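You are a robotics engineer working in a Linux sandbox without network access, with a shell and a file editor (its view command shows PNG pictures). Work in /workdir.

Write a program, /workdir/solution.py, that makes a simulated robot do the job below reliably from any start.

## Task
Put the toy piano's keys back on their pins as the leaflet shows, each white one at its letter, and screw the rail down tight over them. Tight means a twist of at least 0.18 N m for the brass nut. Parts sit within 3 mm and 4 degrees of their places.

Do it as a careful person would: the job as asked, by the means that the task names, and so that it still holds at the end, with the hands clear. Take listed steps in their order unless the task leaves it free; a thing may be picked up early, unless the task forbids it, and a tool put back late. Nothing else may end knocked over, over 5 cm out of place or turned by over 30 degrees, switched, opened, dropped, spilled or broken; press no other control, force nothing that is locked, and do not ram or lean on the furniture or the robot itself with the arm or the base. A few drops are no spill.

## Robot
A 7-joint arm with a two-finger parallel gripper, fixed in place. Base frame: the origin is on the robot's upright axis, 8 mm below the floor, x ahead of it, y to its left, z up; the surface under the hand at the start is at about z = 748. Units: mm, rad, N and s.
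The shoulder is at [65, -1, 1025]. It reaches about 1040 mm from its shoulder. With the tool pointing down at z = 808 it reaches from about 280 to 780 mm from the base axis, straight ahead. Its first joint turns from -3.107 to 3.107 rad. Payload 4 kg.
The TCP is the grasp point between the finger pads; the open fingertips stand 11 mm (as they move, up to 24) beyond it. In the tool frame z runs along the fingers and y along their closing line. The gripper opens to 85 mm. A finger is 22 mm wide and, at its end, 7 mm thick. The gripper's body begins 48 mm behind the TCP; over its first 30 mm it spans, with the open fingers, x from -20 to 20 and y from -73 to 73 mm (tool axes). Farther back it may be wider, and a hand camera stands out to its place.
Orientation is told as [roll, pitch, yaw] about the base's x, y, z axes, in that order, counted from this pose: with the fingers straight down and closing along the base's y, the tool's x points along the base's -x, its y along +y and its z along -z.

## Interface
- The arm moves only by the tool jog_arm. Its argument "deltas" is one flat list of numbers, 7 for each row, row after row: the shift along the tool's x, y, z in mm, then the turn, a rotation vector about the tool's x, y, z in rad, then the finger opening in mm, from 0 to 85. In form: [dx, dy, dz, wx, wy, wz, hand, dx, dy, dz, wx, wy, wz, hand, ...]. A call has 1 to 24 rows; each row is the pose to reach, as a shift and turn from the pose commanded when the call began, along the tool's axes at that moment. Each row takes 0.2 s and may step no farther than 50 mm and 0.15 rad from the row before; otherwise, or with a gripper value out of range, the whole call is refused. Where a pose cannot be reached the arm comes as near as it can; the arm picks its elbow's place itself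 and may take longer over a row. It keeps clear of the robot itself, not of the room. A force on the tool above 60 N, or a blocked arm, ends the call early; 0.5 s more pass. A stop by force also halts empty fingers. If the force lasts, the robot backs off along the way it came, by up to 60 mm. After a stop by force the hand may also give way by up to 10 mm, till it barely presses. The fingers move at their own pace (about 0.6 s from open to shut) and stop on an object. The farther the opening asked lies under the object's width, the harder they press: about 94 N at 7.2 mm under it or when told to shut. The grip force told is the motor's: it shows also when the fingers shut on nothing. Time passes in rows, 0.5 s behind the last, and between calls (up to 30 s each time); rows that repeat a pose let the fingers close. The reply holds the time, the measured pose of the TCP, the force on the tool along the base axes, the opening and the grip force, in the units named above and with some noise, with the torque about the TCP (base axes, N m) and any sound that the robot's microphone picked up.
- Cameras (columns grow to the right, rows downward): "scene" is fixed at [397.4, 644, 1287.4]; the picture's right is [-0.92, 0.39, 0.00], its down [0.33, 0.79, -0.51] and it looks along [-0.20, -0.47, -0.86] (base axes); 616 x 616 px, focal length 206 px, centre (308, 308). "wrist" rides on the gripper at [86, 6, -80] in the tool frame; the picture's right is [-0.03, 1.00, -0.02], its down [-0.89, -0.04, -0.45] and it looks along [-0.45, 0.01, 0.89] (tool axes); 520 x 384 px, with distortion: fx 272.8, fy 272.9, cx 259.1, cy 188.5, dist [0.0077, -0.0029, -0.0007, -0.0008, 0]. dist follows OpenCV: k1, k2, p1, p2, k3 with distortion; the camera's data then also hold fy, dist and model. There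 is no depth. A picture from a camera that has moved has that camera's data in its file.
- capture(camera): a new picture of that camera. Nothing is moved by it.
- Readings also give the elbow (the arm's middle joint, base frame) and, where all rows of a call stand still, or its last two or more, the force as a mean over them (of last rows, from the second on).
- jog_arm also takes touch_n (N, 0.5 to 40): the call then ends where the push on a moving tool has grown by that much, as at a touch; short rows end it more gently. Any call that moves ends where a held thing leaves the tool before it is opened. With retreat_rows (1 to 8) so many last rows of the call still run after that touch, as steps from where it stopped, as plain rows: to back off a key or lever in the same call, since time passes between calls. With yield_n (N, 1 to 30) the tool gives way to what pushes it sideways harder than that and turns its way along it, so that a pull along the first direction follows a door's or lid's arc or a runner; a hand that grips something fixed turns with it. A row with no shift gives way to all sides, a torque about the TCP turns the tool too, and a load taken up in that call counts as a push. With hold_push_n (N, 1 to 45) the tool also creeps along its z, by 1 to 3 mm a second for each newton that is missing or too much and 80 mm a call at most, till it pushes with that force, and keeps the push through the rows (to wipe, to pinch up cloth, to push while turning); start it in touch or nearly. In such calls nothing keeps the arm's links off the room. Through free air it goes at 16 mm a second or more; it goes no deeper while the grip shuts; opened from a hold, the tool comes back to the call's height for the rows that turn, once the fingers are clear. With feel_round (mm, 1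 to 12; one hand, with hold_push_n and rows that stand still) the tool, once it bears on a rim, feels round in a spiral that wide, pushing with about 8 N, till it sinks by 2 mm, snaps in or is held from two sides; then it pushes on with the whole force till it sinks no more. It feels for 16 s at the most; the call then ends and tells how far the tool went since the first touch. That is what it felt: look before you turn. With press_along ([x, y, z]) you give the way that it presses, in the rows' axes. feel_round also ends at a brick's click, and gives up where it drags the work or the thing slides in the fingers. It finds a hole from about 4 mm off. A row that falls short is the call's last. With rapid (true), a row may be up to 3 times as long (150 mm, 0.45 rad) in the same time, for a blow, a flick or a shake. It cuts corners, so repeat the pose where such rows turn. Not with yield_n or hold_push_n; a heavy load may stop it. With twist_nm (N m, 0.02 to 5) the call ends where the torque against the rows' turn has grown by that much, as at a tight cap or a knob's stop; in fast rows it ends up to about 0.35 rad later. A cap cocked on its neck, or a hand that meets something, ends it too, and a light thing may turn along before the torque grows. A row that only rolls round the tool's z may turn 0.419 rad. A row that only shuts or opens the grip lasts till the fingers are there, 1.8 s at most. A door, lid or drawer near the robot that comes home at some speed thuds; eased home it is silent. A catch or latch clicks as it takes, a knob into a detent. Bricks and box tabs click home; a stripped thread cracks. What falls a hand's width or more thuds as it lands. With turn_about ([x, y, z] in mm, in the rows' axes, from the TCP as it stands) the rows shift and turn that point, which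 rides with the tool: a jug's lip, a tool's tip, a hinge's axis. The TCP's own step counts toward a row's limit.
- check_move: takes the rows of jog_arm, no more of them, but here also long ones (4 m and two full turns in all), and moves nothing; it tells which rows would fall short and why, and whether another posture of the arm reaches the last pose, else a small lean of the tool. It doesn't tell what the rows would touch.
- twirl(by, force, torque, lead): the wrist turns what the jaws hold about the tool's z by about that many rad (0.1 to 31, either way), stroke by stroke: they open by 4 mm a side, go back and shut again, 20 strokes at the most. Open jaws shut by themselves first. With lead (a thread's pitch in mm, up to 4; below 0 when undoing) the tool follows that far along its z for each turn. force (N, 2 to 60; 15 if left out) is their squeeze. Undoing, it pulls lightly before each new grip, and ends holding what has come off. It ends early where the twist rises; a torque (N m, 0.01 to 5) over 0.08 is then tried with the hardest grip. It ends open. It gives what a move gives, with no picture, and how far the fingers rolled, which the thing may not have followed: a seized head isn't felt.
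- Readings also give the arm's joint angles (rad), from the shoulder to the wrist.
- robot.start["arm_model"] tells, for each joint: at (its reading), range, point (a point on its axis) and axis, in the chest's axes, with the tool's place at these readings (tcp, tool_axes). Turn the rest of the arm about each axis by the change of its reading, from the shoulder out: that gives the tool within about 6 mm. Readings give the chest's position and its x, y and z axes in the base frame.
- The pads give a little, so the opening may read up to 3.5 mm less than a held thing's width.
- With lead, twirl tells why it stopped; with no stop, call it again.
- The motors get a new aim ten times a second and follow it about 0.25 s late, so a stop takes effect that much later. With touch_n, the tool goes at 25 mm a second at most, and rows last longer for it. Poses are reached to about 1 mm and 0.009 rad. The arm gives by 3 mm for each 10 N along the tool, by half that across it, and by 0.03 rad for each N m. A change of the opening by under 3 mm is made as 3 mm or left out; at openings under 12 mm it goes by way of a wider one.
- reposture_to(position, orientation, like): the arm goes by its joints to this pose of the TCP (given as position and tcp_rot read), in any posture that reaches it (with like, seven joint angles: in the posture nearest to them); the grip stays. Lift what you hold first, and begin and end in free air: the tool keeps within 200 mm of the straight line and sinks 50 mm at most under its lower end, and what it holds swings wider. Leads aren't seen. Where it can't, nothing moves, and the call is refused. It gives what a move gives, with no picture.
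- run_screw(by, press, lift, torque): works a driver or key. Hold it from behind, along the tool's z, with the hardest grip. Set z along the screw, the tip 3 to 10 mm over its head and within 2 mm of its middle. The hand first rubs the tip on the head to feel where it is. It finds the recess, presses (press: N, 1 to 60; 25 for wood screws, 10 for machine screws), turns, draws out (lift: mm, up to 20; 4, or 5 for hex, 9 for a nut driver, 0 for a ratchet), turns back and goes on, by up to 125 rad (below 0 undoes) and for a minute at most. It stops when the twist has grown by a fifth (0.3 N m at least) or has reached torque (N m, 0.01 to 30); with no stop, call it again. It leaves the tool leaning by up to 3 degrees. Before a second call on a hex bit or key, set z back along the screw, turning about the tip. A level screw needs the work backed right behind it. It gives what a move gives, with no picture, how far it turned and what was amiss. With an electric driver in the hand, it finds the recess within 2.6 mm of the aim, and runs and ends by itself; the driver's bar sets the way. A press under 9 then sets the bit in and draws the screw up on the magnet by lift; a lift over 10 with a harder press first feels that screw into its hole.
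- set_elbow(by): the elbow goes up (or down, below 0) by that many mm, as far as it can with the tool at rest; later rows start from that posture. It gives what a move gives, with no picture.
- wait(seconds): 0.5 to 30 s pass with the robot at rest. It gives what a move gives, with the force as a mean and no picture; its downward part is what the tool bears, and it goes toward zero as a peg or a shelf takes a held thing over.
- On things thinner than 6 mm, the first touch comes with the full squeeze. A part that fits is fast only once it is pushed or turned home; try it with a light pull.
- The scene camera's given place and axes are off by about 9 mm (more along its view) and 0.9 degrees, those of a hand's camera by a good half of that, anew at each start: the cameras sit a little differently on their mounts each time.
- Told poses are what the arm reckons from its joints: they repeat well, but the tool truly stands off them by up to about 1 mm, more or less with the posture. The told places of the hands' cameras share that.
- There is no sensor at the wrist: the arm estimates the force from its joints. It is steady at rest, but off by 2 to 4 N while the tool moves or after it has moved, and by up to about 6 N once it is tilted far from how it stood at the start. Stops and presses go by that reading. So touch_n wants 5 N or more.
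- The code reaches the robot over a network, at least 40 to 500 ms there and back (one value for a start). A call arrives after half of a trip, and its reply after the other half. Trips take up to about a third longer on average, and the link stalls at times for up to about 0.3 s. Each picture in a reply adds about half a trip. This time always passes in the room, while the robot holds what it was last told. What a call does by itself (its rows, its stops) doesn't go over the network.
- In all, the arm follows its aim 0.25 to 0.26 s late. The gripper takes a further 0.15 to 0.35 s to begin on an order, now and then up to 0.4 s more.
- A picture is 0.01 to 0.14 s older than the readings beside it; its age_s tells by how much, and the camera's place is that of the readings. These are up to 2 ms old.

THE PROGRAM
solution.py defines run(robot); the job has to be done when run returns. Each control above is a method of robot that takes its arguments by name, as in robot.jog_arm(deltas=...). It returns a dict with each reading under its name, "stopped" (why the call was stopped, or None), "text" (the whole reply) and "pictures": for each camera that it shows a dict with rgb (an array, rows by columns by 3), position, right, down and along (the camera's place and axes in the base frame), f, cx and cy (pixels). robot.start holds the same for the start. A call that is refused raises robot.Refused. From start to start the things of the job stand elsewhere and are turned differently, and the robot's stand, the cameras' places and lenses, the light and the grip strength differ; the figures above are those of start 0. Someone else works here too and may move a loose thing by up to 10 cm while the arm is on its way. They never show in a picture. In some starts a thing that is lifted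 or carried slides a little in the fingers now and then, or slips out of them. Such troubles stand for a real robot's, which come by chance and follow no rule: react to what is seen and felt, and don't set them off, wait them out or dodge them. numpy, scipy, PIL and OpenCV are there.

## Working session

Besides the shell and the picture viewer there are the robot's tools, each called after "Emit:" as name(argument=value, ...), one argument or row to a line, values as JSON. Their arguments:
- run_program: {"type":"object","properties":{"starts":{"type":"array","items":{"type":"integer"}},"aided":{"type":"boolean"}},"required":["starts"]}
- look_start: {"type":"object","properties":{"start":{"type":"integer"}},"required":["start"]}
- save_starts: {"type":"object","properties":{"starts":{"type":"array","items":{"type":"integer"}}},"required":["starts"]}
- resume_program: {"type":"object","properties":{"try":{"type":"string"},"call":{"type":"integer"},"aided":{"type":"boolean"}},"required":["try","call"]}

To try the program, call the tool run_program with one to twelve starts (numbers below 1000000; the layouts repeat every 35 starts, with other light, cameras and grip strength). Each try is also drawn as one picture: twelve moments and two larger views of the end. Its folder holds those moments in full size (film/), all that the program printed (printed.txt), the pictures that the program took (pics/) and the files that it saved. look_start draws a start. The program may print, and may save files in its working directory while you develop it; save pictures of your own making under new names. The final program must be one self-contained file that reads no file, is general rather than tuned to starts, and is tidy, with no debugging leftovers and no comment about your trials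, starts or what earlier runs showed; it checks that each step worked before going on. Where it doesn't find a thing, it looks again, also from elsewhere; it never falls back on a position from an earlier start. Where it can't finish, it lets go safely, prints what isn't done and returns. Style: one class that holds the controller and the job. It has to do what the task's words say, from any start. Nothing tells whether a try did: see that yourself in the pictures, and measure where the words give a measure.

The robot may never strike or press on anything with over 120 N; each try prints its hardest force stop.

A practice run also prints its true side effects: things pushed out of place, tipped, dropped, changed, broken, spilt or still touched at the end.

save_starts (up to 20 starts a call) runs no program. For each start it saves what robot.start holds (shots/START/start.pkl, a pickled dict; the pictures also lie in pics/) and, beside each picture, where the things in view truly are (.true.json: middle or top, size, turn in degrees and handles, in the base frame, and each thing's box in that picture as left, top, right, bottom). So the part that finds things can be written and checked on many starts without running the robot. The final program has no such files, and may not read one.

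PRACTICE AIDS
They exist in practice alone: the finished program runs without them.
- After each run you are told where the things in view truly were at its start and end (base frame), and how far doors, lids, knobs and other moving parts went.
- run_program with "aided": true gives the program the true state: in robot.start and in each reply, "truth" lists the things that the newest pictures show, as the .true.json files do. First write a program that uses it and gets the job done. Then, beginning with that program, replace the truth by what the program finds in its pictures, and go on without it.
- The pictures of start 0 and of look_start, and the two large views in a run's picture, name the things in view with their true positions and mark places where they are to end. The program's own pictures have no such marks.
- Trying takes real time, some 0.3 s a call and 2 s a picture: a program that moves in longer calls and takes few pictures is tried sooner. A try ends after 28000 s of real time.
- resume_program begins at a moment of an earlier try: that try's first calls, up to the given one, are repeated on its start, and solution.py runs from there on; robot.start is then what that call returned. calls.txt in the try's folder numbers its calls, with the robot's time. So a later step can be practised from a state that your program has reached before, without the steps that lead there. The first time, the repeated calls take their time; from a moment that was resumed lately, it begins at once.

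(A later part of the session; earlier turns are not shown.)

```bash
cd /workdir && cat src/a_geom.py
```

```text
"""Puts the toy piano's keys on their pins and screws the stop rail down over them.

Lengths are in mm and angles in rad.  A pose is a 4 x 4 matrix in the base frame.
The piano's frame lies on its key bed, in the middle of the row of pivot pins, with
x towards the treble and y towards the back.  A part's frame lies in its bottom face,
at its hole (the rail's: midway between its holes), with y along the part.
"""
from contextlib import suppress
from functools import lru_cache
from types import SimpleNamespace

import cv2
import numpy as np
from scipy import ndimage
from scipy.spatial.transform import Rotation

# The toy's proportions.  Its true size is measured and multiplies all of them.
PITCH = 23.5
GAP = 1.2
KEY_HEIGHT, SHARP_HEIGHT = 18.0, 29.0
TAIL, SEAM, SHOULDER, LETTER, FRONT = 35.0, -8.1, -62.8, -92.2, -107.0
BED_HEIGHT, MAT_HEIGHT, MAT_RIM = 19.2, 9.2, 14.0
PIN_TOP, GUIDE_TOP, STUD_TOP = 31.5, 11.0, 49.0
WHITE_GUIDE, BLACK_GUIDE = -89.0, -44.0
STUD_X, STUD_Y = 107.0, 25.8
RAIL_END, RAIL_WIDTH = 119.0, 16.0
NUT_RADIUS, NUT_HEIGHT = 13.4, 15.0
COLLAR_RADIUS, COLLAR_HEIGHT = 8.0, 5.3
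NAMES = ["C", "C#", "D", "D#", "E", "F", "F#", "G", "G#", "A", "A#", "B", "high C"]
WHITES = [name for name in NAMES if "#" not in name]
SLOTS = np.array([0.6] * 5 + [4 / 7] * 7 + [1.0]) * PITCH
SLOT = dict(zip(NAMES, SLOTS))
PIN_X = dict(zip(NAMES, np.cumsum(SLOTS) - SLOTS / 2 - 4 * PITCH))
HEAD_X = {name: (i - 3.5) * PITCH for i, name in enumerate(WHITES)}

LETTER_HUES = {"C": 3, "D": 33, "E": 56, "F": 124, "G": 180, "A": 220, "B": 284}

TABLE_GUESS = 742.0
SIZE_GUESS = 0.96
DOWN = np.diag([-1.0, 1.0, -1.0])
X, Y, Z = np.eye(3)


# ---------------------------------------------------------------- geometry

def frame(position=(0, 0, 0), turn=(0, 0, 0)):
    """A pose from a position and a rotation vector or matrix."""
    pose = np.eye(4)
    turn = np.asarray(turn, float)
    pose[:3, :3] = turn if turn.ndim == 2 else cv2.Rodrigues(turn)[0]
    pose[:3, 3] = position
    return pose


def inverse(pose):
    return frame(-pose[:3, 3] @ pose[:3, :3], pose[:3, :3].T)


def carry(pose, points):
    return np.asarray(points) @ pose[:3, :3].T + pose[:3, 3]


def turn_of(pose):
    return Rotation.from_matrix(pose[:3, :3]).as_rotvec()


def norm(vectors):
    return np.linalg.norm(vectors, axis=-1)


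def unit(vectors):
    return vectors / (norm(vectors)[..., None] + 1e-9)


def wrap(angle):
    return (angle + np.pi) % (2 * np.pi) - np.pi


def heading(vector):
    return np.arctan2(vector[1], vector[0])


def raised(pose, by):
    return frame(by * Z) @ pose


def swung(pose, pivot, turn):
    """The pose, turned about a point."""
    return frame(pivot, turn) @ frame(-pivot) @ pose


def shadowed(eye, points, pose, boxes):
    """Which points the boxes (given in the frame pose) hide from the eye."""
    back = inverse(pose)
    eye = carry(back, eye)
    rays = carry(back, points) - eye + 1e-9
    t = (boxes[:, :, None, :] - eye) / rays
    enter = np.minimum(t[:, 0], t[:, 1]).max(-1)
    leave = np.maximum(t[:, 0], t[:, 1]).min(-1)
    return ((enter < leave) & (enter < 1) & (leave > 0)).any(0)


def box_distance(points, pose, boxes):
    """Signed distance from each point to the nearest of the boxes."""
    local = carry(inverse(pose), points)
    over = np.maximum(boxes[:, None, 0] - local, local - boxes[:, None, 1])
    return (norm(np.maximum(over, 0)) + np.minimum(over.max(-1), 0)).min(0)


def room(points, bodies):
    """The least distance from the points to bodies, which are pairs of a pose and boxes."""
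    return min((box_distance(points, pose, boxes).min() for pose, boxes in bodies), default=np.inf)


def grown(boxes, by):
    return boxes + np.array([[-by], [by]])


# ---------------------------------------------------------------- shapes
# An edge is cut into pieces.  A piece is a row: middle, half its length as a vector,
# and a radius, which is not zero for the outline of a rod.

def line(a, b, radius=0.0, piece=7.0):
    a, b = np.array(a, float), np.array(b, float)
    length = norm(b - a)
    count = max(1, round(length / piece))
    half = (b - a) / length * (length - 2.4) / (2 * count)
    return [[*(a + b) / 2 + (2 * i + 1 - count) * half, *half, radius] for i in range(count)]


def ring(middle, radius, count=12):
    angles = np.arange(count) * 2 * np.pi / count
    return [[*np.add(middle, [radius * c, radius * s, 0]), -0.15 * radius * s, 0.15 * radius * c, 0, 0]
            for c, s in zip(np.cos(angles), np.sin(angles))]


def loop(corners):
    return [row for a, b in zip(corners, [*corners[1:], corners[0]])
            if norm(np.subtract(a, b)) > 3 for row in line(a, b)]


def prism(outline, bottom, top):
    edges = loop([(x, y, bottom) for x, y in outline]) + loop([(x, y, top) for x, y in outline])
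    return edges + [row for x, y in outline for row in line((x, y, bottom), (x, y, top))]


def oblong(half, front, back):
    return [(-half, front), (half, front), (half, back), (-half, back)]


def patches(half, front, back, top=KEY_HEIGHT):
    """Pieces along the middles of a bar's four long faces."""
    middles = (0, top), (0, 0), (-half, KEY_HEIGHT / 2), (half, KEY_HEIGHT / 2)
    return [row for x, z in middles for row in line((x, front, z), (x, back, z))]


def skin_of(boxes, step):
    """Points all over the surface of a body made of boxes."""
    points = [np.stack(np.meshgrid(*(np.linspace(a, b, int((b - a) / step) + 2) for a, b in box.T)), -1).reshape(-1, 3)
              for box in boxes]
    points = np.concatenate(points)
    return points[box_distance(points, np.eye(4), boxes) > -1e-6]


def make_shape(edges, boxes, **paint):
    """A thing's edges, the boxes that fill it, points all over it and where it has which colour."""
    boxes = np.array(boxes, float)
    return SimpleNamespace(edges=np.array(edges), boxes=boxes, skin=skin_of(boxes, 4),
                           middle=(boxes[:, 0].min(0) + boxes[:, 1].max(0)) / 2,
                           paint={colour: np.array(rows)[:, :3] for colour, rows in paint.items()})


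def joined(shape, other, pose):
    """The edges and boxes of a shape with another one set squarely into it."""
    edges = np.c_[carry(pose, other.edges[:, :3]), other.edges[:, 3:6] @ pose[:3, :3].T, other.edges[:, 6]]
    boxes = np.sort(carry(pose, other.boxes), axis=1)
    return SimpleNamespace(edges=np.r_[shape.edges, edges], boxes=np.r_[shape.boxes, boxes], middle=shape.middle)


def case_shape():
    edges = []
    for y in (-108.2, -93.9, -84.1, -48.9, -39.1, -4.9, 4.9, 62.6):
        edges += line((-90, y, 0), (90, y, 0), piece=12)
    for name in WHITES[1:-1]:
        edges += ring((HEAD_X[name], -119.2, 0), 8.3)
    for side in (-1, 1):
        edges += line((side * 94.0, -106, 0), (side * 94.0, 60, 0))
        for radius in (-3.0, 3.0):
            edges += line((side * STUD_X, STUD_Y, 22), (side * STUD_X, STUD_Y, 47), radius, 4)
    boxes = [[(-119, -111, -BED_HEIGHT), (-95, 63, 18)], [(95, -111, -BED_HEIGHT), (119, 63, 18)],
             [(-119, 63, -BED_HEIGHT), (119, 92, 48.5)], [(-119, -130, -BED_HEIGHT), (119, 63, 0)]]
    return make_shape(edges, boxes)


def key_shape(half, guide, edges, boxes, **paint):
    """Adds what all keys have: a tail of bare wood with a hole through it, and a slot for the guide pin."""
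    seam = loop([(-half, SEAM, 0), (half, SEAM, 0), (half, SEAM, KEY_HEIGHT), (-half, SEAM, KEY_HEIGHT)])
    hole = ring(0 * Z, 2.4, 8) + ring(KEY_HEIGHT * Z, 2.4, 8)
    slot = loop([(guide[0] + x, guide[1] + y, 0) for x, y in oblong(2.4, -6, 6)])
    return make_shape(edges + seam + hole + slot, boxes, wood=patches(half, 7, TAIL), **paint)


def white_shape(name):
    half, middle = (SLOT[name] - GAP) / 2, HEAD_X[name] - PIN_X[name]
    left, right = middle - (PITCH - GAP) / 2, middle + (PITCH - GAP) / 2
    outline = [(-half, TAIL), (half, TAIL), *[(half, SHOULDER), (right, SHOULDER)] * int(right > half + 1),
               (right, FRONT), (left, FRONT), *[(left, SHOULDER), (-half, SHOULDER)] * int(left < -half - 1)]
    disc = (middle, LETTER, KEY_HEIGHT)
    boxes = [[(-half, FRONT, 0), (half, TAIL, KEY_HEIGHT)], [(left, FRONT, 0), (right, SHOULDER, KEY_HEIGHT)]]
    return key_shape(half, (middle, WHITE_GUIDE), prism(outline, 0, KEY_HEIGHT) + ring(disc, 7.8), boxes,
                     white=patches(half, SHOULDER, SEAM - 3), **{name[-1]: ring(disc, 6.0)})


def black_shape():
    half, front = (SLOT["F#"] - GAP) / 2, SHOULDER + GAP
    top = loop([(x, y, SHARP_HEIGHT) for x, y in oblong(4.7, front + 3, SEAM - 0.3)])
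    boxes = [[(-half, front, 0), (half, TAIL, KEY_HEIGHT)], [(-4.7, front + 3, 0), (4.7, SEAM - 0.3, SHARP_HEIGHT)]]
    return key_shape(half, (0, BLACK_GUIDE), prism(oblong(half, front, TAIL), 0, KEY_HEIGHT) + top, boxes,
                     black=patches(half, front + 4, SEAM - 2, SHARP_HEIGHT))


def rail_shape():
    half = RAIL_WIDTH / 2
    edges = prism(oblong(half, -RAIL_END, RAIL_END), 0, KEY_HEIGHT)
    edges += ring((0, -STUD_X, KEY_HEIGHT), 3.6) + ring((0, STUD_X, KEY_HEIGHT), 3.6)
    return make_shape(edges, [[(-half, -RAIL_END, 0), (half, RAIL_END, KEY_HEIGHT)]], red=patches(half, -100, 100))


def nut_shape():
    """A knurled head on a narrower collar."""
    neck, top = COLLAR_HEIGHT * Z, NUT_HEIGHT * Z
    edges = ring(0 * Z, 3.1) + ring(top, 3.1) + ring(0 * Z, COLLAR_RADIUS)
    edges += ring(neck, NUT_RADIUS, 16) + ring(top, NUT_RADIUS, 16)
    boxes = []
    for low, high, radius in ((0 * Z, neck, COLLAR_RADIUS), (neck, top, NUT_RADIUS)):
        edges += line(low, high, radius, 4) + line(low, high, -radius, 4)
        corners = [radius * np.array([np.cos(a), np.sin(a), 0]) for a in (0.26, 0.6, 0.97, 1.31)]
        boxes += [[low - corner, high + corner] for corner in corners]
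    return make_shape(edges, boxes, knurl=ring((neck + top) / 2, NUT_RADIUS), brass=ring(top, 6) + ring(0 * Z, 6),
                      hole=ring(top, 1) + ring(0 * Z, 1))


CASE = case_shape()
PINS = np.array([[(-89, -1.5, 0), (85, 1.5, PIN_TOP)],
                 *([(-85, y - 1.5, 0), (85, y + 1.5, GUIDE_TOP)] for y in (WHITE_GUIDE, BLACK_GUIDE)),
                 *([(x - 3, STUD_Y - 3, 0), (x + 3, STUD_Y + 3, STUD_TOP)] for x in (-STUD_X, STUD_X))])
SHAPES = {**{name: white_shape(name) for name in WHITES},
          "black": black_shape(), "rail": rail_shape(), "nut": nut_shape()}


# ---------------------------------------------------------------- the hand

def tip_reach(opening):
    """How far the fingertips stand beyond the TCP."""
    return np.sqrt(57.0 ** 2 - (opening / 2 - 6) ** 2) - 32.8


def hand_boxes(opening):
    """The gripper as boxes in the tool's frame, the fingers' ends first."""
    tip, pad = tip_reach(opening), opening / 2
    side = np.array([[(-11, pad, tip - 12), (11, pad + 7.5, tip)],
                     [(-13.5, pad, tip - 26), (13.5, pad + 11, tip - 12)],
                     [(-13.5, pad, tip - 42), (13.5, pad + 15, tip - 26)],
                     [(-20, pad, tip - 62), (20, pad + 33, tip - 42)],
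                     [(-20, pad, tip - 82), (20, min(pad + 46, 74), tip - 62)],
                     [(-20, 0, -110), (20, min(pad + 57, 74), tip - 82)],
                     [(-20, 0, -110), (20, pad, -48)]])
    both = np.stack([side, np.sort(side * (1, -1, 1), axis=1)], 1).reshape(-1, 2, 3)
    return np.r_[both, [[(-47, -47, -300), (47, 47, -76)]]]


@lru_cache
def hand_skin(opening):
    boxes = hand_boxes(opening)
    camera = [[(47, -45, -130), (118, 55, -64)]]
    return np.r_[skin_of(boxes[:6], 4), skin_of(np.r_[boxes[6:], camera], 18)]


def hand_room(tool, opening, bodies):
    """The least distance between the hand and the bodies."""
    picks = np.indices((2, 2, 2)).reshape(3, -1).T
    corners = np.concatenate([carry(pose, boxes[:, picks, [0, 1, 2]].reshape(-1, 3)) for pose, boxes in bodies])
    return min(room(carry(tool, hand_skin(round(opening))), bodies), room(corners, [(tool, hand_boxes(opening))]))


def grip_pose(point, closing, approach, width):
    """The tool's pose when its fingertips, width apart, end at point."""
    approach = unit(approach - closing * (approach @ closing))
    return frame(point - tip_reach(width) * approach, np.array([np.cross(closing, approach), closing, approach]).T)


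# A hold is a way to grip a part, in its own frame: (cost, point, closing, approach, width).

def tipping_holds(cost, corner, top, next_top, width):
    """Holds from which the hand can tip a part a quarter turn, given where the pads' lower corners go.

    The hand leans less while its camera is on its lower side.
    """
    return [(cost, corner + 11.5 * unit(slope * top - next_top), side * np.cross(top, next_top),
             -top - slope * next_top, width) for side, slope in ((1, 1.4), (-1, 0.7))]


def nut_holds(up):
    """The holds on a nut, given the way up in its frame."""
    ways = [np.array([np.cos(a), np.sin(a), 0]) for a in np.arange(24) * np.pi / 12]
    if up[2] > 0.95:
        return [(cost, height * Z, way, -Z, 26) for way in ways for cost, height in ((0, 4.5), (2, 9))]
    if up[2] < -0.95:
        return [hold for way in ways for hold in [*tipping_holds(0, 12.5 * Z, -Z, way, 26), (8, 10 * Z, way, Z, 26)]]
    axis, middle = Z if up[2] > -0.2 else -Z, (COLLAR_HEIGHT + NUT_HEIGHT) / 2 * Z
    return [(share + 1 + height / 3, middle + height * unit(axis + share * up), side * unit(np.cross(up, Z)),
             -axis - share * up, 26) for side in (1, -1) for share in (0, 0.4, 0.7, 1.4, 6) for height in (-4.5, -1.5)]


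def bar_holds(kind, up):
    """The holds on a key or the rail, given the way up in its frame."""
    if kind == "rail":
        stations = [(0.03 * abs(y - 20), y) for y in (20, 5, 35, -15, 55, -35)]
    elif kind == "black":
        stations = [(0, -29), (0.2, -23), (0.2, -36), (0.5, -44), (1, -52), (3, -62), (3, 24), (5, 36), (8, 8)]
    else:
        stations = [(0, -37), (0.2, -29), (0.3, -47), (0.6, -20), (1.5, -76), (3, 20), (4, 32), (4.5, -92),
                    (8, -8), (8, 6), (9, -106)]
    axis = np.abs(up * (0.9, 0.9, 1)).argmax()
    top, holds = np.eye(3)[axis] * np.sign(up[axis]), []
    for cost, y in stations:
        left, right = SHAPES[kind].boxes[int(kind in WHITES and y < SHOULDER), :, 0]
        middle, width = np.array([(left + right) / 2, y, KEY_HEIGHT / 2]), right - left
        ridge = kind == "black" and y < -20
        if axis == 2:
            holds += [(cost + 2 * share + (7 if min(side, top[2]) < 0 else 0), middle + 2.5 * top * (kind != "rail"),
                       side * X, -top - share * up, width)
                      for side in (1, -1) for share in ((0,) if abs(up[1]) < 0.2 else (0, 1))]
            if top[2] < 0 and kind != "rail":
                holds += tipping_holds(cost, middle - 6 * top, top, Y, width)
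            elif ridge:
                holds.append((cost + 6, middle + 11.5 * Z, X, -Z, 11.4))
        elif axis == 1:
            holds += [(cost, middle + 2.5 * Z, *hold[2:]) for hold in tipping_holds(cost, middle, top, Z, width)]
        else:
            height = SHARP_HEIGHT if ridge else KEY_HEIGHT
            middle[2] = height / 2
            roll = 0.03 * abs(y + 76) + 3 * (y > SHOULDER) if kind in WHITES else cost + 7 * (kind == "black")
            holds += [(roll, middle + (width / 2 - 6) * top, side * Z, -top, height) for side in (1, -1)]
            if kind == "black":
                holds += [hold for end in (Y, -Y) for hold in tipping_holds(cost, middle - 3.2 * top, top, end, height)]
    return holds
```

```bash
cd /workdir && cat src/b_vision.py src/c_parts.py; cat src/z_debug.py src/exp8.py
```

```text
# ---------------------------------------------------------------- pictures

def make_view(picture):
    axes = np.array([picture["right"], picture["down"], picture["along"]]).T
    told = frame(picture["position"], Rotation.from_matrix(axes).as_matrix())
    return SimpleNamespace(
        image=picture["rgb"].astype(np.float32), told=told, pose=told, blinds=[],
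        focal=np.array([picture["f"], picture.get("fy", picture["f"])]),
        centre=np.array([picture["cx"], picture["cy"]]) - 0.5, lens=picture.get("dist", np.zeros(5)))


def project(view, points, pose=None):
    pose = view.pose if pose is None else pose
    local = (points - pose[:3, 3]) @ pose[:3, :3]
    depth = np.maximum(local[..., 2], 1e-3)
    x, y = np.clip(local[..., 0] / depth, -1.6, 1.6), np.clip(local[..., 1] / depth, -1.6, 1.6)
    k1, k2, p1, p2, k3 = view.lens
    r2 = np.minimum(x * x + y * y, 2.0)
    radial = 1 + r2 * (k1 + r2 * (k2 + r2 * k3))
    bent = np.stack([x * radial + 2 * p1 * x * y + p2 * (r2 + 2 * x * x),
                     y * radial + 2 * p2 * x * y + p1 * (r2 + 2 * y * y)], -1)
    return bent * view.focal + view.centre


def on_level(view, pixels, level):
    """Where the rays through the pixels meet a level plane."""
    flat = (pixels - view.centre) / view.focal
    rays = np.concatenate([flat, np.ones_like(flat[..., :1])], -1)
    rays[..., :2] -= (project(view, rays, np.eye(4)) - pixels) / view.focal
    rays = rays @ view.pose[:3, :3].T
    return view.pose[:3, 3] + rays * (level - view.pose[2, 3]) / np.minimum(rays[..., 2:], -0.05)


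def in_sight(view, points, blinds=()):
    """Which points lie in the picture, hidden neither by the hand nor by the blinds."""
    pixels = project(view, points)
    seen = ((pixels > 5) & (pixels < np.array(view.image.shape[1::-1]) - 6)).all(-1)
    for pose, boxes in [*view.blinds, *blinds]:
        seen[seen] = ~shadowed(view.pose[:3, 3], points[seen], pose, boxes)
    return seen


def sample(image, pixels, how=cv2.INTER_LINEAR):
    """The image's values at pixels, an array of shape (rows, ..., 2)."""
    grid = pixels.reshape(len(pixels), -1, 2).astype(np.float32)
    values = cv2.remap(image, grid, None, how, borderMode=cv2.BORDER_REPLICATE)
    return values.reshape(pixels.shape[:-1] + image.shape[2:])


def plan_view(view, plane, half, step):
    """The picture laid onto the xy plane of a pose: colours, where seen, and the points."""
    xs, ys = np.meshgrid(*(np.arange(-h, h + 1e-6, step) for h in half))
    points = carry(plane, np.dstack([xs, ys, 0 * xs]))
    coarse = points[::3, ::3]
    seen = in_sight(view, coarse.reshape(-1, 3)).reshape(coarse.shape[:2])
    seen = seen.repeat(3, 0).repeat(3, 1)[:xs.shape[0], :xs.shape[1]]
    return sample(view.image, project(view, points)), seen, points


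def spot_case(view, middle, half, size):
    """The likeliest pose of the red case on its blue mat, and a score from 0 to 1."""
    step = 5.0
    colours, seen, points = plan_view(view, frame(middle), (half, half), step)
    r, g, b = np.log(colours + 8).transpose(2, 0, 1)
    red = (np.clip((r - g - 0.25) / 0.2, 0, 1) * (g - b < 0.3) * seen).astype(np.float32)
    blue = (np.clip((b - r - 0.1) / 0.15, 0, 1) * seen).astype(np.float32)
    wood = ((1 - red) * (1 - blue) * seen).astype(np.float32)
    xs, ys = np.meshgrid(*[np.arange(-45, 46) * step / size] * 2)
    best = (0.0, np.eye(4))
    for yaw in np.radians(np.arange(0, 360, 4)):
        x = np.abs(xs * np.cos(yaw) + ys * np.sin(yaw))
        y = ys * np.cos(yaw) - xs * np.sin(yaw)
        case = (x < 119) & (y > -130) & (y < 92)
        bed = (x < 95) & (y > -108) & (y < 63)
        zones = (red, case & ~bed & (y > -108)), (wood, bed), (blue, ~case & (x < 150) & (y > -160) & (y < 60))
        score = np.prod([cv2.filter2D(layer, -1, (zone / zone.sum()).astype(np.float32))
                         for layer, zone in zones], axis=0)
        peak = np.unravel_index(score.argmax(), score.shape)
        if score[peak] > best[0]:
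            best = (score[peak], frame(points[peak], yaw * Z))
    return best[1], best[0]


def find_edges(view, shape, pose, size, reach, blinds=()):
    """Looks across each piece of edge in sight for the picture's edge, up to reach pixels off."""
    eye = carry(inverse(pose), view.pose[:3, 3]) / size
    middles, halves, radii = shape.edges[:, :3], shape.edges[:, 3:6], shape.edges[:, 6:]
    middles = middles + radii * unit(np.cross(halves, middles - eye))
    own = (pose, grown(shape.boxes * size, -0.1))
    index = np.flatnonzero(in_sight(view, carry(pose, middles * size), [own, *blinds]))
    if len(index) == 0:
        return None
    spread = np.linspace(-0.8, 0.8, 5)[:, None]
    pixels = project(view, carry(pose, (middles[index, None] + spread * halves[index, None]) * size))
    normals = unit(pixels[:, -1] - pixels[:, 0])[:, ::-1] * (1, -1)
    offsets = np.arange(-reach - 1.5, reach + 1.6, 0.5)
    across = pixels[:, :, None] + offsets[:, None] * normals[:, None, None]
    profile = sample(view.image, across, cv2.INTER_CUBIC).mean(1)
    slope = norm(profile[:, 3:] - profile[:, :-3])
    left, mid, right = slope[:, :-2], slope[:, 1:-1], slope[:, 2:]
    places = offsets[1:-4] + 0.75
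    merit = np.sqrt(mid) * (mid >= left) * (mid > right) * np.exp(-0.5 * (places / reach) ** 2)
    pick = np.arange(len(index)), merit.argmax(1)
    bend = np.minimum(left[pick] + right[pick] - 2 * mid[pick], -1e-6)
    shift = places[pick[1]] + np.clip(0.25 * (left[pick] - right[pick]) / bend, -0.3, 0.3)
    weight = np.clip((mid[pick] - 3) / 12, 0, 1) * (merit[pick] > 0)
    return SimpleNamespace(view=view, index=index, points=middles[index], normals=normals, shift=shift,
                           pixels=pixels[:, 2] + shift[:, None] * normals, weight=weight)


def robust_solve(misses, weights, guess, spread, tolerance, steps=3):
    """Gauss-Newton on misses(x), in pixels, with outliers faded and x held near 0 by spread."""
    x = np.array(guess, float)
    spread = np.asarray(spread, float)
    miss = misses(x)
    slopes = np.array([(misses(x + step) - miss) / 1e-3 for step in np.diag(spread * 1e-3)]).T
    for _ in range(steps):
        trust = weights / (1 + (miss / tolerance) ** 2) ** 2 / max(tolerance, 0.7) ** 2
        normal = slopes.T @ (slopes * trust[:, None]) + np.eye(len(x))
        step = -np.linalg.solve(normal, slopes.T @ (trust * miss) + x / spread)
        x, miss = x + step * spread, miss + slopes @ step
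    return x, miss


def edge_misses(found, pose, size, camera=None):
    pixels = project(found.view, carry(pose, found.points * size), camera)
    return ((pixels - found.pixels) * found.normals).sum(-1)


def best_shift(views, shape, pose, size, shifts):
    """The pose, moved by that one of the shifts that lays its edges best on the pictures', and how well."""
    merit, count = np.zeros(len(shifts)), 1
    for found in filter(None, (find_edges(view, shape, pose, size, 1) for view in views)):
        image, pixels = found.view.image, project(found.view, carry(pose, found.points * size) + shifts[:, None])
        step = norm(sample(image, pixels + found.normals) - sample(image, pixels - found.normals))
        merit, count = merit + np.sqrt(step).sum(1), count + len(found.index)
    return frame(shifts[merit.argmax()]) @ pose, merit.max() / count


def lattice(count, *vectors):
    """All shifts by up to count steps of each of the vectors, either way."""
    steps = np.indices([2 * count + 1] * len(vectors)).reshape(len(vectors), -1).T - count
    return steps @ np.array(vectors)


def fit_pose(views, shape, pose, size, spread, reaches, blinds=()):
    """Fits a shape's pose, given how far it may shift along and turn about its own axes.

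    Returns the pose and the share of the edges in sight that the pictures bear out.
    """
    pivot = frame(shape.middle * size)
    x = np.zeros(6)

    def state(x):
        return pose @ pivot @ frame(x[:3], x[3:]) @ inverse(pivot)

    def misses(x):
        placed = state(x)
        return np.concatenate([edge_misses(f, placed, size) for f in found])

    for reach in reaches:
        found = [f for f in (find_edges(view, shape, state(x), size, reach, blinds) for view in views) if f]
        if not found:
            return pose, 0.0
        weights = np.concatenate([f.weight for f in found])
        x, miss = robust_solve(misses, weights, x, spread, reach / 2)
    borne = np.clip(1.6 - 1.2 * np.abs(miss), 0, 1) * (weights > 0.2)
    lengthwise = np.concatenate([np.abs(unit(shape.edges[f.index, 3:6])[:, 1]) > 0.99 for f in found])
    groups = (lengthwise, ~lengthwise) if lengthwise.mean() > 0.25 else (np.ones_like(lengthwise),) * 2
    return state(x), np.sqrt(np.prod([(borne[group].sum() + 0.7) / (group.sum() + 1) for group in groups]))


def align_case(view, shape, pose, size):
    """The case's pose as one picture shows it, from a guess that may be 25 mm off."""
    right, down, along = view.pose[:3, :3].T
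    best = (pose, 0.0)
    for depth in (0, -9, 9, -18, 18, -27, 27):
        shifted, _ = best_shift([view], shape, pose, size, lattice(20, 1.5 * right, 1.5 * down) + depth * along)
        fitted = fit_pose([view], shape, shifted, size, (10, 10, 10, 0.02, 0.02, 0.05), (5, 5, 4, 3, 2, 1.5))
        best = max(best, fitted, key=lambda result: result[1])
        if best[1] > 0.87:
            break
    return best


def calibrate(views, poses, size, mount):
    """Fits the level case's pose and size together with the hand camera's mounting error.

    poses holds the case's pose as each view alone shows it.  Returns the three results and
    the share of the case's edges that the pictures bear out.
    """
    first = frame(poses[0][:3, 3], heading(poses[0][:, 0]) * Z)
    spread = [30, 30, 30, 0.2, 0.05, 8, 8, 8, 0.02, 0.02, 0.02]
    x = np.r_[0, 0, 0, 0, size - SIZE_GUESS, mount[:3, 3], turn_of(mount)]

    def state(x):
        return first @ frame(x[:3], x[3] * Z), SIZE_GUESS + x[4], frame(x[5:8], x[8:])

    def misses(x):
        case, scale, error = state(x)
        return np.concatenate([edge_misses(f, case, scale, f.view.told @ error) for f in found])

    for tolerances in ((30, 5, 2), (1,), (0.7,)):
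        found = [find_edges(view, CASE, pose, size, 2) for view, pose in zip(views, poses)]
        weights = np.concatenate([f.weight for f in found])
        for tolerance in tolerances:
            x, miss = robust_solve(misses, weights, x, spread, tolerance)
        case, size, mount = state(x)
        poses = [case] * len(views)
        for view in views:
            view.pose = view.told @ mount
    return case, size, mount, np.mean((np.abs(miss) < 1) & (weights > 0.2))


def find_board(views, plane, size):
    """The board under the piano, as a pose and a box, from the blue of its mat."""
    step, votes = 4.0, 0
    for view in views:
        colours, seen, points = plan_view(view, plane, (480, 300), step)
        r, _, b = np.moveaxis(np.log(cv2.blur(colours, (3, 3)) + 8), -1, 0)
        votes = votes + seen * np.where(b - r > 0.12, 2, -1)
    x, y, _ = np.moveaxis(carry(inverse(plane), points), -1, 0)
    blue = ndimage.binary_opening((votes > 0) | (np.abs(x) < 135) & (np.abs(y + 30) < 100), np.ones((3, 3)))
    labels, _ = ndimage.label(blue)
    mat = labels == labels[len(y) // 2, len(y[0]) // 2]
    middle, sides, angle = cv2.minAreaRect(np.c_[x[mat], y[mat]].astype(np.float32))
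    half = np.array(sides) / 2 + MAT_RIM * size
    return plane @ frame((*middle, 0), np.radians(angle) * Z), np.array([[(*-half, -40), (*half, 0)]])


# ---------------------------------------------------------------- finding parts

SNUG = np.array([0.4, 0.4, 0.3, 0.005, 0.005, 0.005])
FLAT = (3, 3, 0.3, 0.003, 0.003, 0.04)
LOOSE = (8, 8, 8, 0.06, 0.06, 0.05)
FREE = (10, 10, 15, 0.2, 0.2, 0.1)


def has_colour(colours, name):
    """Which of the colours could be the named paint, in any light."""
    r, g, b = np.moveaxis(np.log(np.maximum(colours, 0) + 8), -1, 0)
    if name in LETTER_HUES:
        hsv = cv2.cvtColor(colours[None], cv2.COLOR_RGB2HSV)[0]
        off = np.abs((hsv[:, 0] - LETTER_HUES[name] + 180) % 360 - 180)
        return (off < (36 if name in "FB" else 19)) & (hsv[:, 1] > 0.13)
    brass = ((g - b > 0.2) | (g > np.log(255))) & (r - g > -0.1)
    return {"wood": (r - b > 0.05) & (np.abs(r - g - 0.15) < 0.25) & (g - b < 0.8),
            "white": (np.abs(r - b) < 0.25) & (np.abs(r - g) < 0.16) & (g > np.log(95)),
            "black": (np.abs(r - b) < 0.36) & (np.abs(r - g) < 0.22) & (g < np.log(170)) | (b + r < 2 * np.log(42)),
            "red": (r - g > 0.4) & (np.abs(g - b) < 0.45),
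            "brass": brass, "knurl": brass, "hole": g < np.log(200)}[name]


def paint_match(views, shape, pose, size, blinds=()):
    """From 0 to 1, how well the pictures show the least certain of the shape's colours."""
    matches = {name: [] for name in shape.paint}
    for view in views:
        cast, light = np.ones(3, np.float32), 255
        for name, points in shape.paint.items():
            points = carry(pose, points * size)
            facing = box_distance(points + unit(view.pose[:3, 3] - points), pose, shape.boxes * size) > 0.3
            points = points[facing & in_sight(view, points, [(pose, grown(shape.boxes * size, -0.05)), *blinds])]
            if len(points) > 1:
                colours = sample(view.image, project(view, points))
                too_light = name in ("black", "hole") and colours[:, 0].mean() > 0.8 * light
                matches[name].extend(has_colour(colours / cast, name) & (not too_light))
                cast = np.median(colours, axis=0) + 1 if name == "white" else cast
                light = colours[:, 0].mean()
    return min(1.0, min((np.mean(match) for match in matches.values() if match), default=0) / 0.45)


def share_in_sight(view, part, size, blinds=()):
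    points = carry(part.pose, SHAPES[part.kind].skin[::7] * size)
    return in_sight(view, points[points[:, 2] > part.middle[2]], blinds).mean()


def make_part(kind, pose, size, score=1.0, view=None):
    """A loose part.  It is sure once its height and lean are known, flat if it stands upright on level ground."""
    return SimpleNamespace(kind=kind, pose=pose, score=score, view=view, sure=False, flat=False,
                           boxes=SHAPES[kind].boxes * size, middle=carry(pose, SHAPES[kind].middle * size))


def fit_part(views, kind, pose, size, spread, reaches=(4, 3, 2, 1.5), blinds=()):
    """A part fitted to pictures, with a score from 0 to 1 for its edges and colours."""
    pose, share = fit_pose(views, SHAPES[kind], pose, size, spread, reaches, blinds)
    colour = paint_match(views, SHAPES[kind], pose, size, blinds)
    return make_part(kind, pose, size, share * (0.5 + 0.5 * colour), views[-1])


def ranked(parts):
    return sorted(parts, key=lambda part: -part.score)


def blobs(view, layer, radius, level, least):
    """Where the layer has peaks of about that radius, as points on the level, strongest first."""
    radius *= view.focal[0] / norm(on_level(view, view.centre, level) - view.pose[:3, 3])
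    blob = cv2.GaussianBlur(layer, None, 0.6 * radius) - cv2.GaussianBlur(layer, None, 1.3 * radius)
    peaks = (blob == ndimage.maximum_filter(blob, 5)) & (blob > least)
    points = on_level(view, np.argwhere(peaks)[np.argsort(-blob[peaks]), ::-1].astype(float), level)
    return points[in_sight(view, points)]


def find_holes(view, level, size):
    """Dark spots with a lighter ring all round them: each with the kinds of part it may be in."""
    points = blobs(view, -np.log(view.image[..., 0] + 40), 2.2 * size, level, 0.025)
    if len(points) == 0:
        return []
    circle = np.array(ring(0 * Z, size))[:, :3]
    middle, near, far = (sample(view.image, project(view, points[:, None] + r * circle)) for r in (0, 4.8, 8))
    dark = middle[:, 0, 0] < 0.84 * np.sort(near[..., 0])[:, 1] - 6
    even = np.ptp(np.c_[far[..., 0], near[..., 0].mean(1)], axis=1) < 0.5 * (far[..., 0].mean(1) - middle[:, 0, 0])
    colours = np.median(near, axis=1)
    wood, red, brass = (has_colour(colours, name) for name in ("wood", "red", "brass"))
    return [(points[i], (WHITES + ["black"]) * int(wood[i]) + ["rail"] * int(red[i]) + ["nut"] * int(brass[i] & even[i]))
            for i in np.flatnonzero(dark)]


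def best_turn(view, shape, point, hole, size):
    """The level pose with the shape's hole at point that lays its top edges best on the picture's."""
    edges = shape.edges[shape.edges[:, 2] == hole[2]]
    across = unit(np.cross(edges[:, 3:6], Z)) * 2
    flanks = (edges[:, :3] + np.array([across, -across]) - hole) * size
    turns = Rotation.from_rotvec(np.radians(np.arange(0, 360, 1.5))[:, None] * Z).as_matrix()
    colours = np.sqrt(sample(view.image, project(view, point + flanks @ turns.swapaxes(1, 2)[:, None])))
    merit = np.minimum(norm(colours[:, 0] - colours[:, 1]), 2.0).mean(1)
    return frame(point, turns[merit.argmax()]) @ frame(-hole * size)


def upright_parts(view, level, size, wanted):
    """The parts that show a hole in their top, at points where wanted(point) holds."""
    parts = []
    for point, kinds in find_holes(view, level, size):
        if not wanted(point):
            continue
        best = None
        for kind in kinds:
            shape = SHAPES[kind]
            hole = NUT_HEIGHT * Z if kind == "nut" else KEY_HEIGHT * Z + STUD_X * Y * (kind == "rail")
            pose = best_turn(view, shape, point, hole, size)
            if paint_match([view], shape, pose, size) > 0.3:
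                part = fit_part([view], kind, pose, size, LOOSE)
                best = part if best is None or part.score > best.score else best
        if best and best.score > 0.6 and share_in_sight(view, best, size) > 0.85:
            parts.append(best)
    return parts


def bar_clues(view, kind, level, size):
    """Level poses at a key's seam or the rail's middle, from the colours beside straight edges."""
    detector = cv2.createLineSegmentDetector()
    found = [detector.detect(np.sqrt(255 * view.image[..., c]).astype(np.uint8))[0] for c in (0, 2)]
    ends = np.concatenate([np.zeros((0, 1, 4)), *(f for f in found if f is not None)]).reshape(-1, 2, 2)
    a, b = on_level(view, ends, level).swapaxes(0, 1)
    keep = (norm(b - a) > 16) & (norm(b - a) < 270) & (norm(a - view.pose[:3, 3]) < 600)
    if not keep.any():
        return []
    ways = np.concatenate([unit(b - a)[keep] * sign for sign in (1, -1, 1, -1)])
    sides = np.repeat([5, 5, -5, -5], keep.sum())[:, None] * np.cross(ways, Z)
    along = np.arange(-130, 131)[:, None] * 2 * size
    points = (np.tile((a + b)[keep] / 2, (4, 1)) + sides)[:, None] + along * ways[:, None]
    seen = in_sight(view, points.reshape(-1, 3)).reshape(points.shape[:2])
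    colours = sample(view.image, project(view, points))
    r, _, b = np.moveaxis(np.log(colours + 8), -1, 0)

    def mean(layer, start, end):
        layer = has_colour(colours, layer) & seen if isinstance(layer, str) else layer
        smooth = ndimage.uniform_filter1d(layer.astype(np.float32), (end - start) // 2, mode="constant")
        return np.roll(smooth, -round((start + end) / 4), 1)

    def seam(layer):
        return mean("wood", 12, 40) * np.clip(mean(layer, 0, 16) - mean(layer, -16, 0), 0, 3) ** 0.5

    if kind == "rail":
        score = mean("red", -118, 118) ** 4 * (1 - mean("red", 120, 140)) * (1 - mean("red", -140, -120))
    elif kind == "black":
        score = mean("black", -44, -2) ** 2 * seam(r)
    else:
        score = mean("white", -80, -2) ** 2 * seam(4 * (r - b))
    columns = score[:, 70:-70].argmax(1) + 70
    score = score[np.arange(len(score)), columns]
    return [frame(points[row, columns[row]], (heading(ways[row]) - np.pi / 2) * Z)
            for row in np.argsort(-score) if score[row] > 0.3]


def tumbled_parts(view, kind, level, size, wanted):
    """Guesses, best first, at a part of the kind that may lie on any face, its middle near the level."""
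    shape = SHAPES[kind]
    if kind == "nut":
        _, g, b = np.moveaxis(np.log(view.image + 8), -1, 0)
        holes = [point for point, kinds in find_holes(view, level, size) if "nut" in kinds]
        clues, anchor = [frame(point) for point in [*holes, *blobs(view, g - b, 10, level, 0.05)]], shape.middle
        leans = [frame(turn=step * np.pi / 8 * Z) @ frame(turn=tilt * X)
                 for tilt, count in ((0, 1), (0.8, 16), (np.pi / 2, 16), (2.6, 16), (np.pi, 1)) for step in range(count)]
    else:
        clues, anchor = bar_clues(view, kind, level, size), KEY_HEIGHT / 2 * Z + SEAM * Y * (kind != "rail")
        leans = [frame(turn=pitch * X) @ frame(turn=step * np.pi / 4 * Y) for pitch in (0, 0.25, -0.25) for step in range(8)]
    parts, tried = [], []
    for clue in clues:
        offs = [inverse(other) @ clue for other in tried]
        if len(tried) > 11 or not wanted(clue[:3, 3]) or any(norm(o[:3, 3]) < 9 and o[0, 0] > 0.998 for o in offs):
            continue
        tried.append(clue)
        plane, starts = np.cross(clue[:3, 3] - view.pose[:3, 3], clue[:3, 1]) @ clue[:3, :3], []
        for lean in leans:
            skew = np.clip(lean[2, 1] * plane[2] / plane[0], -0.4, 0.4) * (kind != "nut")
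            pose = clue @ frame(turn=skew * Z) @ lean @ frame(-anchor * size)
            starts.append(best_shift([view], shape, pose, size, lattice(9, *1.3 * clue[:3, :2].T)))
        for pose, _ in sorted(starts, key=lambda start: -start[1])[:12]:
            if paint_match([view], shape, pose, size) > 0.6:
                parts.append(fit_part([view], kind, pose, size, FREE))
    return ranked(part for part in parts if part.score > 0.5)


def triangulated(guesses, views, size, blinds, rivals):
    """Guesses from single pictures, fitted to all the pictures together and then varied, best first.

    A white key is also tried as each of the rival white keys.
    """
    def refit(kind, pose, shifts):
        pose, _ = best_shift(views, SHAPES[kind], pose, size, shifts)
        return fit_part(views, kind, pose, size, FREE, (5, 4, 3, 2, 1.5), blinds)

    parts = ranked(refit(guess.kind, guess.pose, lattice(30, unit(guess.middle - guess.view.pose[:3, 3])))
                   for guess in guesses)
    for rank in (0, 3, 0) if parts else ():
        part = parts[rank]
        turns = [0.3 * Y, 0.7 * Y, 1.5 * Y, 3 * Y, *([0.3 * X, 0.7 * X] if part.kind == "nut" else [0.12 * X])]
        parts = ranked(parts + [refit(part.kind, swung(part.pose, part.middle, side * part.pose[:3, :3] @ turn),
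                                      lattice(4, *1.5 * np.eye(3))) for turn in turns for side in (1, -1)])
    if parts and parts[0].kind in WHITES:
        best = parts[0]
        parts = ranked(parts + [refit(kind, swung(best.pose, best.middle, roll * best.pose[:3, 1]),
                                      lattice(8, best.pose[:3, 0])) for kind in rivals for roll in (0, np.pi)])
    return parts


def gripped_part(view, kind, pose, size, pivot, shifts, pitches, blinds):
    """A part between the pads that may have slid and swung about pivot.  Small changes are preferred."""
    shape = SHAPES[kind]
    parts = [fit_part([view], kind, pose, size, SNUG, (3, 2, 1.5), blinds)]
    for pitch in pitches:
        start, _ = best_shift([view], shape, swung(pose, pivot, pitch * view.tool[:3, 1]), size, shifts)
        parts.append(fit_part([view], kind, start, size, 2 * SNUG, (3, 2, 1.5), blinds))

    def merit(part):
        moved = norm(carry(part.pose - pose, shape.skin[::9] * size)).mean()
        return part.score - 0.03 * np.sqrt(moved)

    return max(parts, key=merit)


def clash(part, other, size):
    """Whether two parts claim the same room."""
    points = carry(part.pose, SHAPES[part.kind].skin[::5] * size)
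    return norm(part.middle - other.middle) < 10 or np.mean(box_distance(points, other.pose, other.boxes) < -1.5) > 0.06


def weeded(parts, size, newest=None):
    """The parts without those that stand where a likelier one does, or one that the newest view shows."""
    kept = []
    for part in sorted(parts, key=lambda part: -part.score - 0.1 * (part.view is newest) - 0.1 * part.sure):
        if not any(clash(part, other, size) for other in kept):
            kept.append(part)
    return kept

import pickle, time, traceback
np.set_printoptions(precision=2, suppress=True, linewidth=200)
def show(p): return np.r_[p[:3, 3], np.degrees(turn_of(p))].round(1)
def experiment(job): job.run()
_print, _dbg = print, open('dbg.txt', 'w')
def print(*a):
    _print(*a, file=_dbg, flush=True)
    if len(a) == 1: _print(str(a[0])[:90])
class Spy:
    def __init__(s, robot):
        s._r = robot; s.start = robot.start; s.Refused = robot.Refused; s.log = []; s.last = robot.start; s.txt = open('replies.txt', 'w'); s.n = 0
    def __getattr__(s, name):
        f = getattr(s._r, name)
        def call(**kw):
            r = f(**kw)
            if name == 'capture':
                p = dict(r['pictures'][kw['camera']])
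                p['png'] = cv2.imencode('.png', p.pop('rgb'))[1]
                s.log.append(dict(cam=kw['camera'], pic=p, truth=r.get('truth'), opening=s.last['opening'], clock=s.last['clock'],
                                  tag='/'.join(x.name for x in traceback.extract_stack()[-7:-2]),
                                  state={k: getattr(getattr(s, '__dict__').get('job'), k, None) for k in ('mount', 'case', 'size', 'bracket', 'board')}))
            elif 'position' in r: s.last = r
            s.n += 1
            where = '/'.join(x.name for x in traceback.extract_stack()[-6:-1])
            if name == 'capture': s.txt.write(f"{s.n} PIC {len(s.log) - 1} {where}\n")
            else:
                kw = {k: (len(v) // 7, np.round(v[-7:], 2).tolist()) if k == 'deltas' else v for k, v in kw.items()}
                s.txt.write(f"{s.n} {name} {where} {kw} -> " + ' '.join(f"{k}={v}" for k, v in r.items() if k not in ('text', 'truth', 'pictures', 'chest position', 'chest axes')) + (' TEXT ' + r['text'][r['text'].find('chest axes') + 60:][:700].replace('\n', ' | ') if name != 'jog_arm' or 'hold_push_n' in kw else '') + '\n')
            s.txt.flush()
            return r
        return call
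def run(robot):
    spy = Spy(robot); t0 = time.time()
    job = spy.job = PianoJob(spy)
    try:
        experiment(job)
    finally:
        pickle.dump(spy.log, open('log.pkl', 'wb'))
        _print('real', round(time.time() - t0), 'cpu', round(time.process_time()), 'pics', len(spy.log))
def experiment(job):
    n = [0]; old = job.snap
    def snap():
        n[0] += 1
        if n[0] > 240: raise Unfinished('too many pictures')
        return old()
    job.snap = snap
    job.run()
```

```bash
cd /workdir && ls runs | tail -14 && cat tmp/t14.py && cat tmp/ed.py && for d in runs/019_start62 runs/018_start9; do grep -n -A40 '^nut pick' $d/dbg.txt | cut -c1-130 | head -70; done
```

```text
017_start2
017_start4
018_start10
018_start14
018_start16
018_start21
018_start5
018_start9
019_start43
019_start52
019_start53
019_start58
019_start59
019_start62
exec(open('/workdir/tmp/lib.py').read())
import re
for run in sys.argv[1:]:
    V,st=load(run); ims=[]
    R=open(f'/workdir/runs/{run}/replies.txt').read().split('\n')
    at={int(l.split()[2]):k for k,l in enumerate(R) if ' PIC ' in l}
    def T(k):
        p=np.array(eval(re.search(r' position=(\[.*?\])',R[k])[1])); e=eval(re.search(r'tcp_rot=(\[.*?\])',R[k])[1])
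        return frame(p,Rotation.from_euler('xyz',e).as_matrix()@DOWN)
    for i,v in enumerate(V):
        if 'check_hold' not in v.l['tag'] or v.l['opening']<23.5: continue
        k=at[i]+1
        while ('line_up' in R[k] or 'lower/move' in R[k]) and 'PIC' not in R[k]: k+=1
        if 'lower/feel' not in R[k]: continue
        case=V[i+1].l['state']['case']
        nuts=[carry(inverse(v.tool),t['centre']) for t in v.l['truth'] or [] if t['name']=='brass nut']
        c=min(nuts,key=norm) if nuts else None
        def rel(t):
            s=carry(inverse(case)@t,20.5*Z); return (s-np.array([np.sign(s[0])*STUD_X,STUD_Y,43.5])*st.size).round(1)
        print(i,'in hand',None if c is None else c.round(1),'before',rel(T(k-1) if 'PIC' not in R[k-1] else v.tool),'after',rel(T(k)))
        ims.append(label(crop(v,carry(v.tool,30*Z),(200,150),4),i))
    mont(ims[::2][:6],3,1,'/workdir/tmp/v.png')
import sys
def sub(f,a,b):
    f='/workdir/src/'+f; s=open(f).read()
    assert s.count(a)==1,(f,s.count(a),a[:70]); open(f,'w').write(s.replace(a,b))
def between(f,a,z,b):
    f='/workdir/src/'+f; s=open(f).read()
    assert s.count(a)==1,(f,s.count(a),a[:70]); i=s.index(a); j=s.index(z,i+1) if z else len(s); open(f,'w').write(s[:i]+b+s[j:])
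A,B,C,D,ZD='a_geom.py','b_vision.py','c_parts.py','d_ctrl.py','z_debug.py'
127:nut pick 0.91 [311.5 -94.7 -18.5] flat cost 0.0 free 5.8 [-0. -0. 28.] t 559.1
128-   held [-0.8 -0.8 -0.2  0.2 -0.3 -0. ] 0.9
129-   held [-0.5 -0.4 -0.7  0.1 -0.2  0. ] 0.95
130-   case [-0.7  0.4 -0.1  0.   0.  -0. ] 0.77
131-   held [-0. -0. -0.  0. -0.  0.] 0.97
132-   case [ 0.  -0.3 -0.1  0.   0.  -0.1] 0.75
133-   down 12.3 6.5 [0.7, -0.6, 8.0]
134-   held [ 0. -0. -0.  0. -0.  0.] 0.93
135-   case [-0.   0.1 -0.1  0.   0.  -0. ] 0.77
136-   held [-0. -0. -0.  0. -0.  0.] 0.92
137-   case [-0.1  0.1 -0.1  0.   0.   0.1] 0.76
138-   down 12.1 6.5 [-1.1, -0.5, 8.5]
139-   held [ 0.  0. -0.  0. -0.  0.] 0.91
140-   case [-0.1  0.1 -0.1  0.   0.  -0.1] 0.79
141-   held [-0.  0. -0.  0. -0.  0.] 0.92
142-   case [ 0.2 -0.2 -0.1  0.   0.   0.1] 0.75
143-   down 12.3 6.5 [-0.8, 0.7, 6.8]
144-   held [ 0.  0.  0.  0. -0.  0.] 0.9
145-   case [ 0.1  0.2 -0.1  0.   0.  -0.1] 0.78
146-   held [-0.  0.  0.  0. -0.  0.] 0.91
147-   case [-0.  -0.4 -0.1  0.   0.   0.1] 0.76
148-   down 12.2 6.5 [-0.3, -0.3, 13.7]
149-   held [ 0.1  0.  -0.1  0.  -0.   0. ] 0.89
150-   case [ 0.2  0.  -0.1 -0.  -0.   0. ] 0.79
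151-   held [-0.   0.  -0.   0.2 -0.2  0. ] 0.91
152-   case [-0.2  0.  -0.1  0.   0.   0. ] 0.77
153-   down 12.4 6.5 [-0.5, -1.1, 8.1]
154-   held [-0.  -0.  -0.   0.  -0.1  0. ] 0.94
155-   case [-0.   0.1 -0.1  0.   0.   0. ] 0.78
156-   held [-0.  -0.  -0.   0.  -0.1  0. ] 0.94
157-   case [ 0.  -0.1 -0.1  0.   0.   0. ] 0.75
158-   down 12.1 6.5 [-1.6, -1.1, 6.3]
159-bass nut: it doesn't go on
160-spots [2.5 2.2 1.5 1.2 1.9 2.4 2.7 3.5 4.1 4.4 3.9 3.3]
161-lay aside [-179.     9.5  -18.5] lean [0. 1.] [0. 0. 1.]
162-examine nut [424. 199. 758.] 0.94 ('nut', np.float64(0.96), array([426., 201., 761.]), array([0.  , 0.01, 1.  ]))
163:nut pick 0.88 [-180.3   11.4  -18.5] flat cost 0.0 free 5.8 [-0.  0. 28.] t 657.9
164-   held [ 0.  -1.3 -0.2  0.3 -0.1 -0. ] 0.93
165-   held [-0.  -0.2 -0.2  0.3 -0.1  0. ] 0.89
166-   case [-0.1 -0.  -0.1  0.   0.  -0. ] 0.76
167-   held [-0.  -0.  -0.1  0.1 -0.  -0. ] 0.93
168-   case [-0.1  0.4 -0.2  0.   0.  -0. ] 0.74
169-   down 13.1 6.5 [0.7, -0.8, 9.6]
170-   held [-0. -0. -0.  0. -0. -0.] 0.92
171-   case [ 0.1 -0.1 -0.1  0.   0.   0. ] 0.75
172-   held [ 0.1  0.  -0.   0.  -0.   0. ] 0.92
173-   case [ 0.3 -0.1 -0.1  0.   0.  -0.1] 0.76
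174-   down 12.8 6.5 [-0.7, -1.4, 8.0]
175-   held [-0. -0. -0.  0.  0. -0.] 0.92
176-   case [-0.4 -0.1 -0.1  0.   0.  -0. ] 0.78
177-   held [-0.  0. -0.  0. -0. -0.] 0.93
178-   case [ 0.4 -0.1 -0.1  0.   0.   0.1] 0.76
179-   down 12.7 6.5 [0.1, -0.8, 8.1]
180-   held [-0.  0. -0. -0.  0. -0.] 0.94
181-   case [-0.1  0.4 -0.1 -0.   0.  -0. ] 0.76
182-   held [-0.  0.  0. -0.  0.  0.] 0.94
183-   case [-0.2 -0.4 -0.1  0.   0.  -0. ] 0.75
184-   down 5.9 6.5 [0.0, -1.2, 0.2]
185-   seated [0.3 0.1 7.  1.7 0.5 0. ] 0.95
186-   case [-0.1  0.3 -0.2  0.   0.  -0. ] 0.74
187-   seated [0.4 0.1 7.1 1.6 0.6 0. ] 0.94
188-   twirl None 15.184 [ 0.8 -0.9 33. ]
189-   twirl None 15.708 [ 0.8 -1.2 30.6]
190-   twirl the twist at the wrist rose to the torque asked for 10.105 [ 0.3 -0.4 28.8]
191-   felt [0.9]
192-examine nut [426. 201. 761.] 0.96 ('nut', np.float64(0.96), array([426., 201., 760.]), array([-0.,  0.,  1.]))
193:nut pick 0.96 [ 242.9 -219.3  -17.6] [-0.  0.  1.] cost 0.0 free 6.6 [ 0.  0. 28.] t 928.8
194-   held [-2.7 -1.1 -2.3  0.1 -0.2  0. ] 0.88
195-treble nut: it has slid in the fingers
196-spots [2.7 1.9 1.3 1.4 2.3 2.9 3.3 3.6 4.2 4.  3.8 3.3]
127:nut pick 0.87 [ 325.5 -200.6  -18.7] flat cost 0.0 free 5.8 [-0.  0. 28.] t 636.0
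128-   held [-0.1 -0.2 -0.1  0.  -0.3  0. ] 0.92
129-   held [-0.6  0.  -0.7  0.  -0.2  0. ] 0.98
130-   case [-1.4 -0.1 -0.1  0.   0.   0.2] 0.72
131-   held [-0.  0. -0.  0. -0. -0.] 0.98
132-   case [ 0.1 -0.  -0.  -0.  -0.   0. ] 0.75
133-   down 6.6 6.5 [-0.2, -1.2, -0.3]
134-   seated [ 0.2 -0.1  5.   0.   0.4  0. ] 0.92
135-   case [-0.1  0.1  0.  -0.  -0.   0. ] 0.75
136-   seated [ 0.2 -0.1  5.4  0.6  0.6 -0. ] 0.93
137-   twirl None 15.533 [ 0.9  0.5 31.5]
138-   twirl None 15.533 [ 0.6  0.8 29.6]
139-   twirl the twist at the wrist rose to the torque asked for 2.513 [ 0.4  0.7 29.4]
140-   felt [0.7]
141-examine nut [344. 237. 758.] 0.93 ('nut', np.float64(0.95), array([345., 237., 758.]), array([0.01, 0.02, 1.  ]))
142:nut pick 0.95 [  97.  -219.   -17.8] [0.01 0.02 1.  ] cost 0.0 free 6.3 [-0.  0. 28.] t 862.4
143-   held [-1.6 -1.  -1.9 -0.2  0.   0. ] 0.97
144-treble nut: it has slid in the fingers
145-spots [2.  1.5 1.3 2.  2.7 3.3 3.4 4.  4.1 3.8 3.4 3. ]
146-lay aside [165.7 -22.8 -18.6] lean [0. 0.] [0. 0. 1.]
147:nut pick 0.84 [165.1 -20.9 -18.6] flat cost 0.0 free 5.9 [ 0.  0. 28.] t 910.5
148-   held [-0.2 -0.2 -0.1  0.2 -0.3 -0. ] 0.98
149-treble nut: it slipped out of the fingers
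150:nut pick 0.87 [ 140.8 -108.5  -18.7] flat cost 0.7 free 5.8 [ 0.  0. 28.] t 928.8
151-   held [-0.3  0.2 -0.1 -0.2 -0.2  0. ] 0.98
152-   held [-0.4  0.4 -0.8 -0.2 -0.1  0. ] 0.99
153-   case [ 1.2  0.3  0.   0.  -0.  -0.1] 0.75
154-   held [ 0. -0. -0. -0. -0.  0.] 0.99
155-   case [-0.  -0.1  0.1 -0.   0.  -0.1] 0.75
156-   down 6.9 6.5 [-0.9, 1.3, -0.1]
157-   seated [-0.   0.   5.6  1.1 -0.2  0. ] 0.92
158-   case [-0.1  0.1  0.1 -0.  -0.   0. ] 0.72
159-   seated [-0.1  0.1  6.   1.5 -0.3  0. ] 0.9
160-   twirl None 15.708 [ 0.2 -0.2 31.3]
161-   twirl None 12.566 [ 0.2 -0.2 28.9]
162-   twirl the twist at the wrist rose to the torque asked for 5.603 [ 0.  -0.2 28.8]
163-   felt [0.6]
```

```bash
cd /workdir; grep -l feel_round runs/*/replies.txt | head; grep -h feel_round runs/*/replies.txt | sed -e 's/joint angles=\[[^]]*\]//' | cut -c1-900 | head -6
```

```text
(no output)
```

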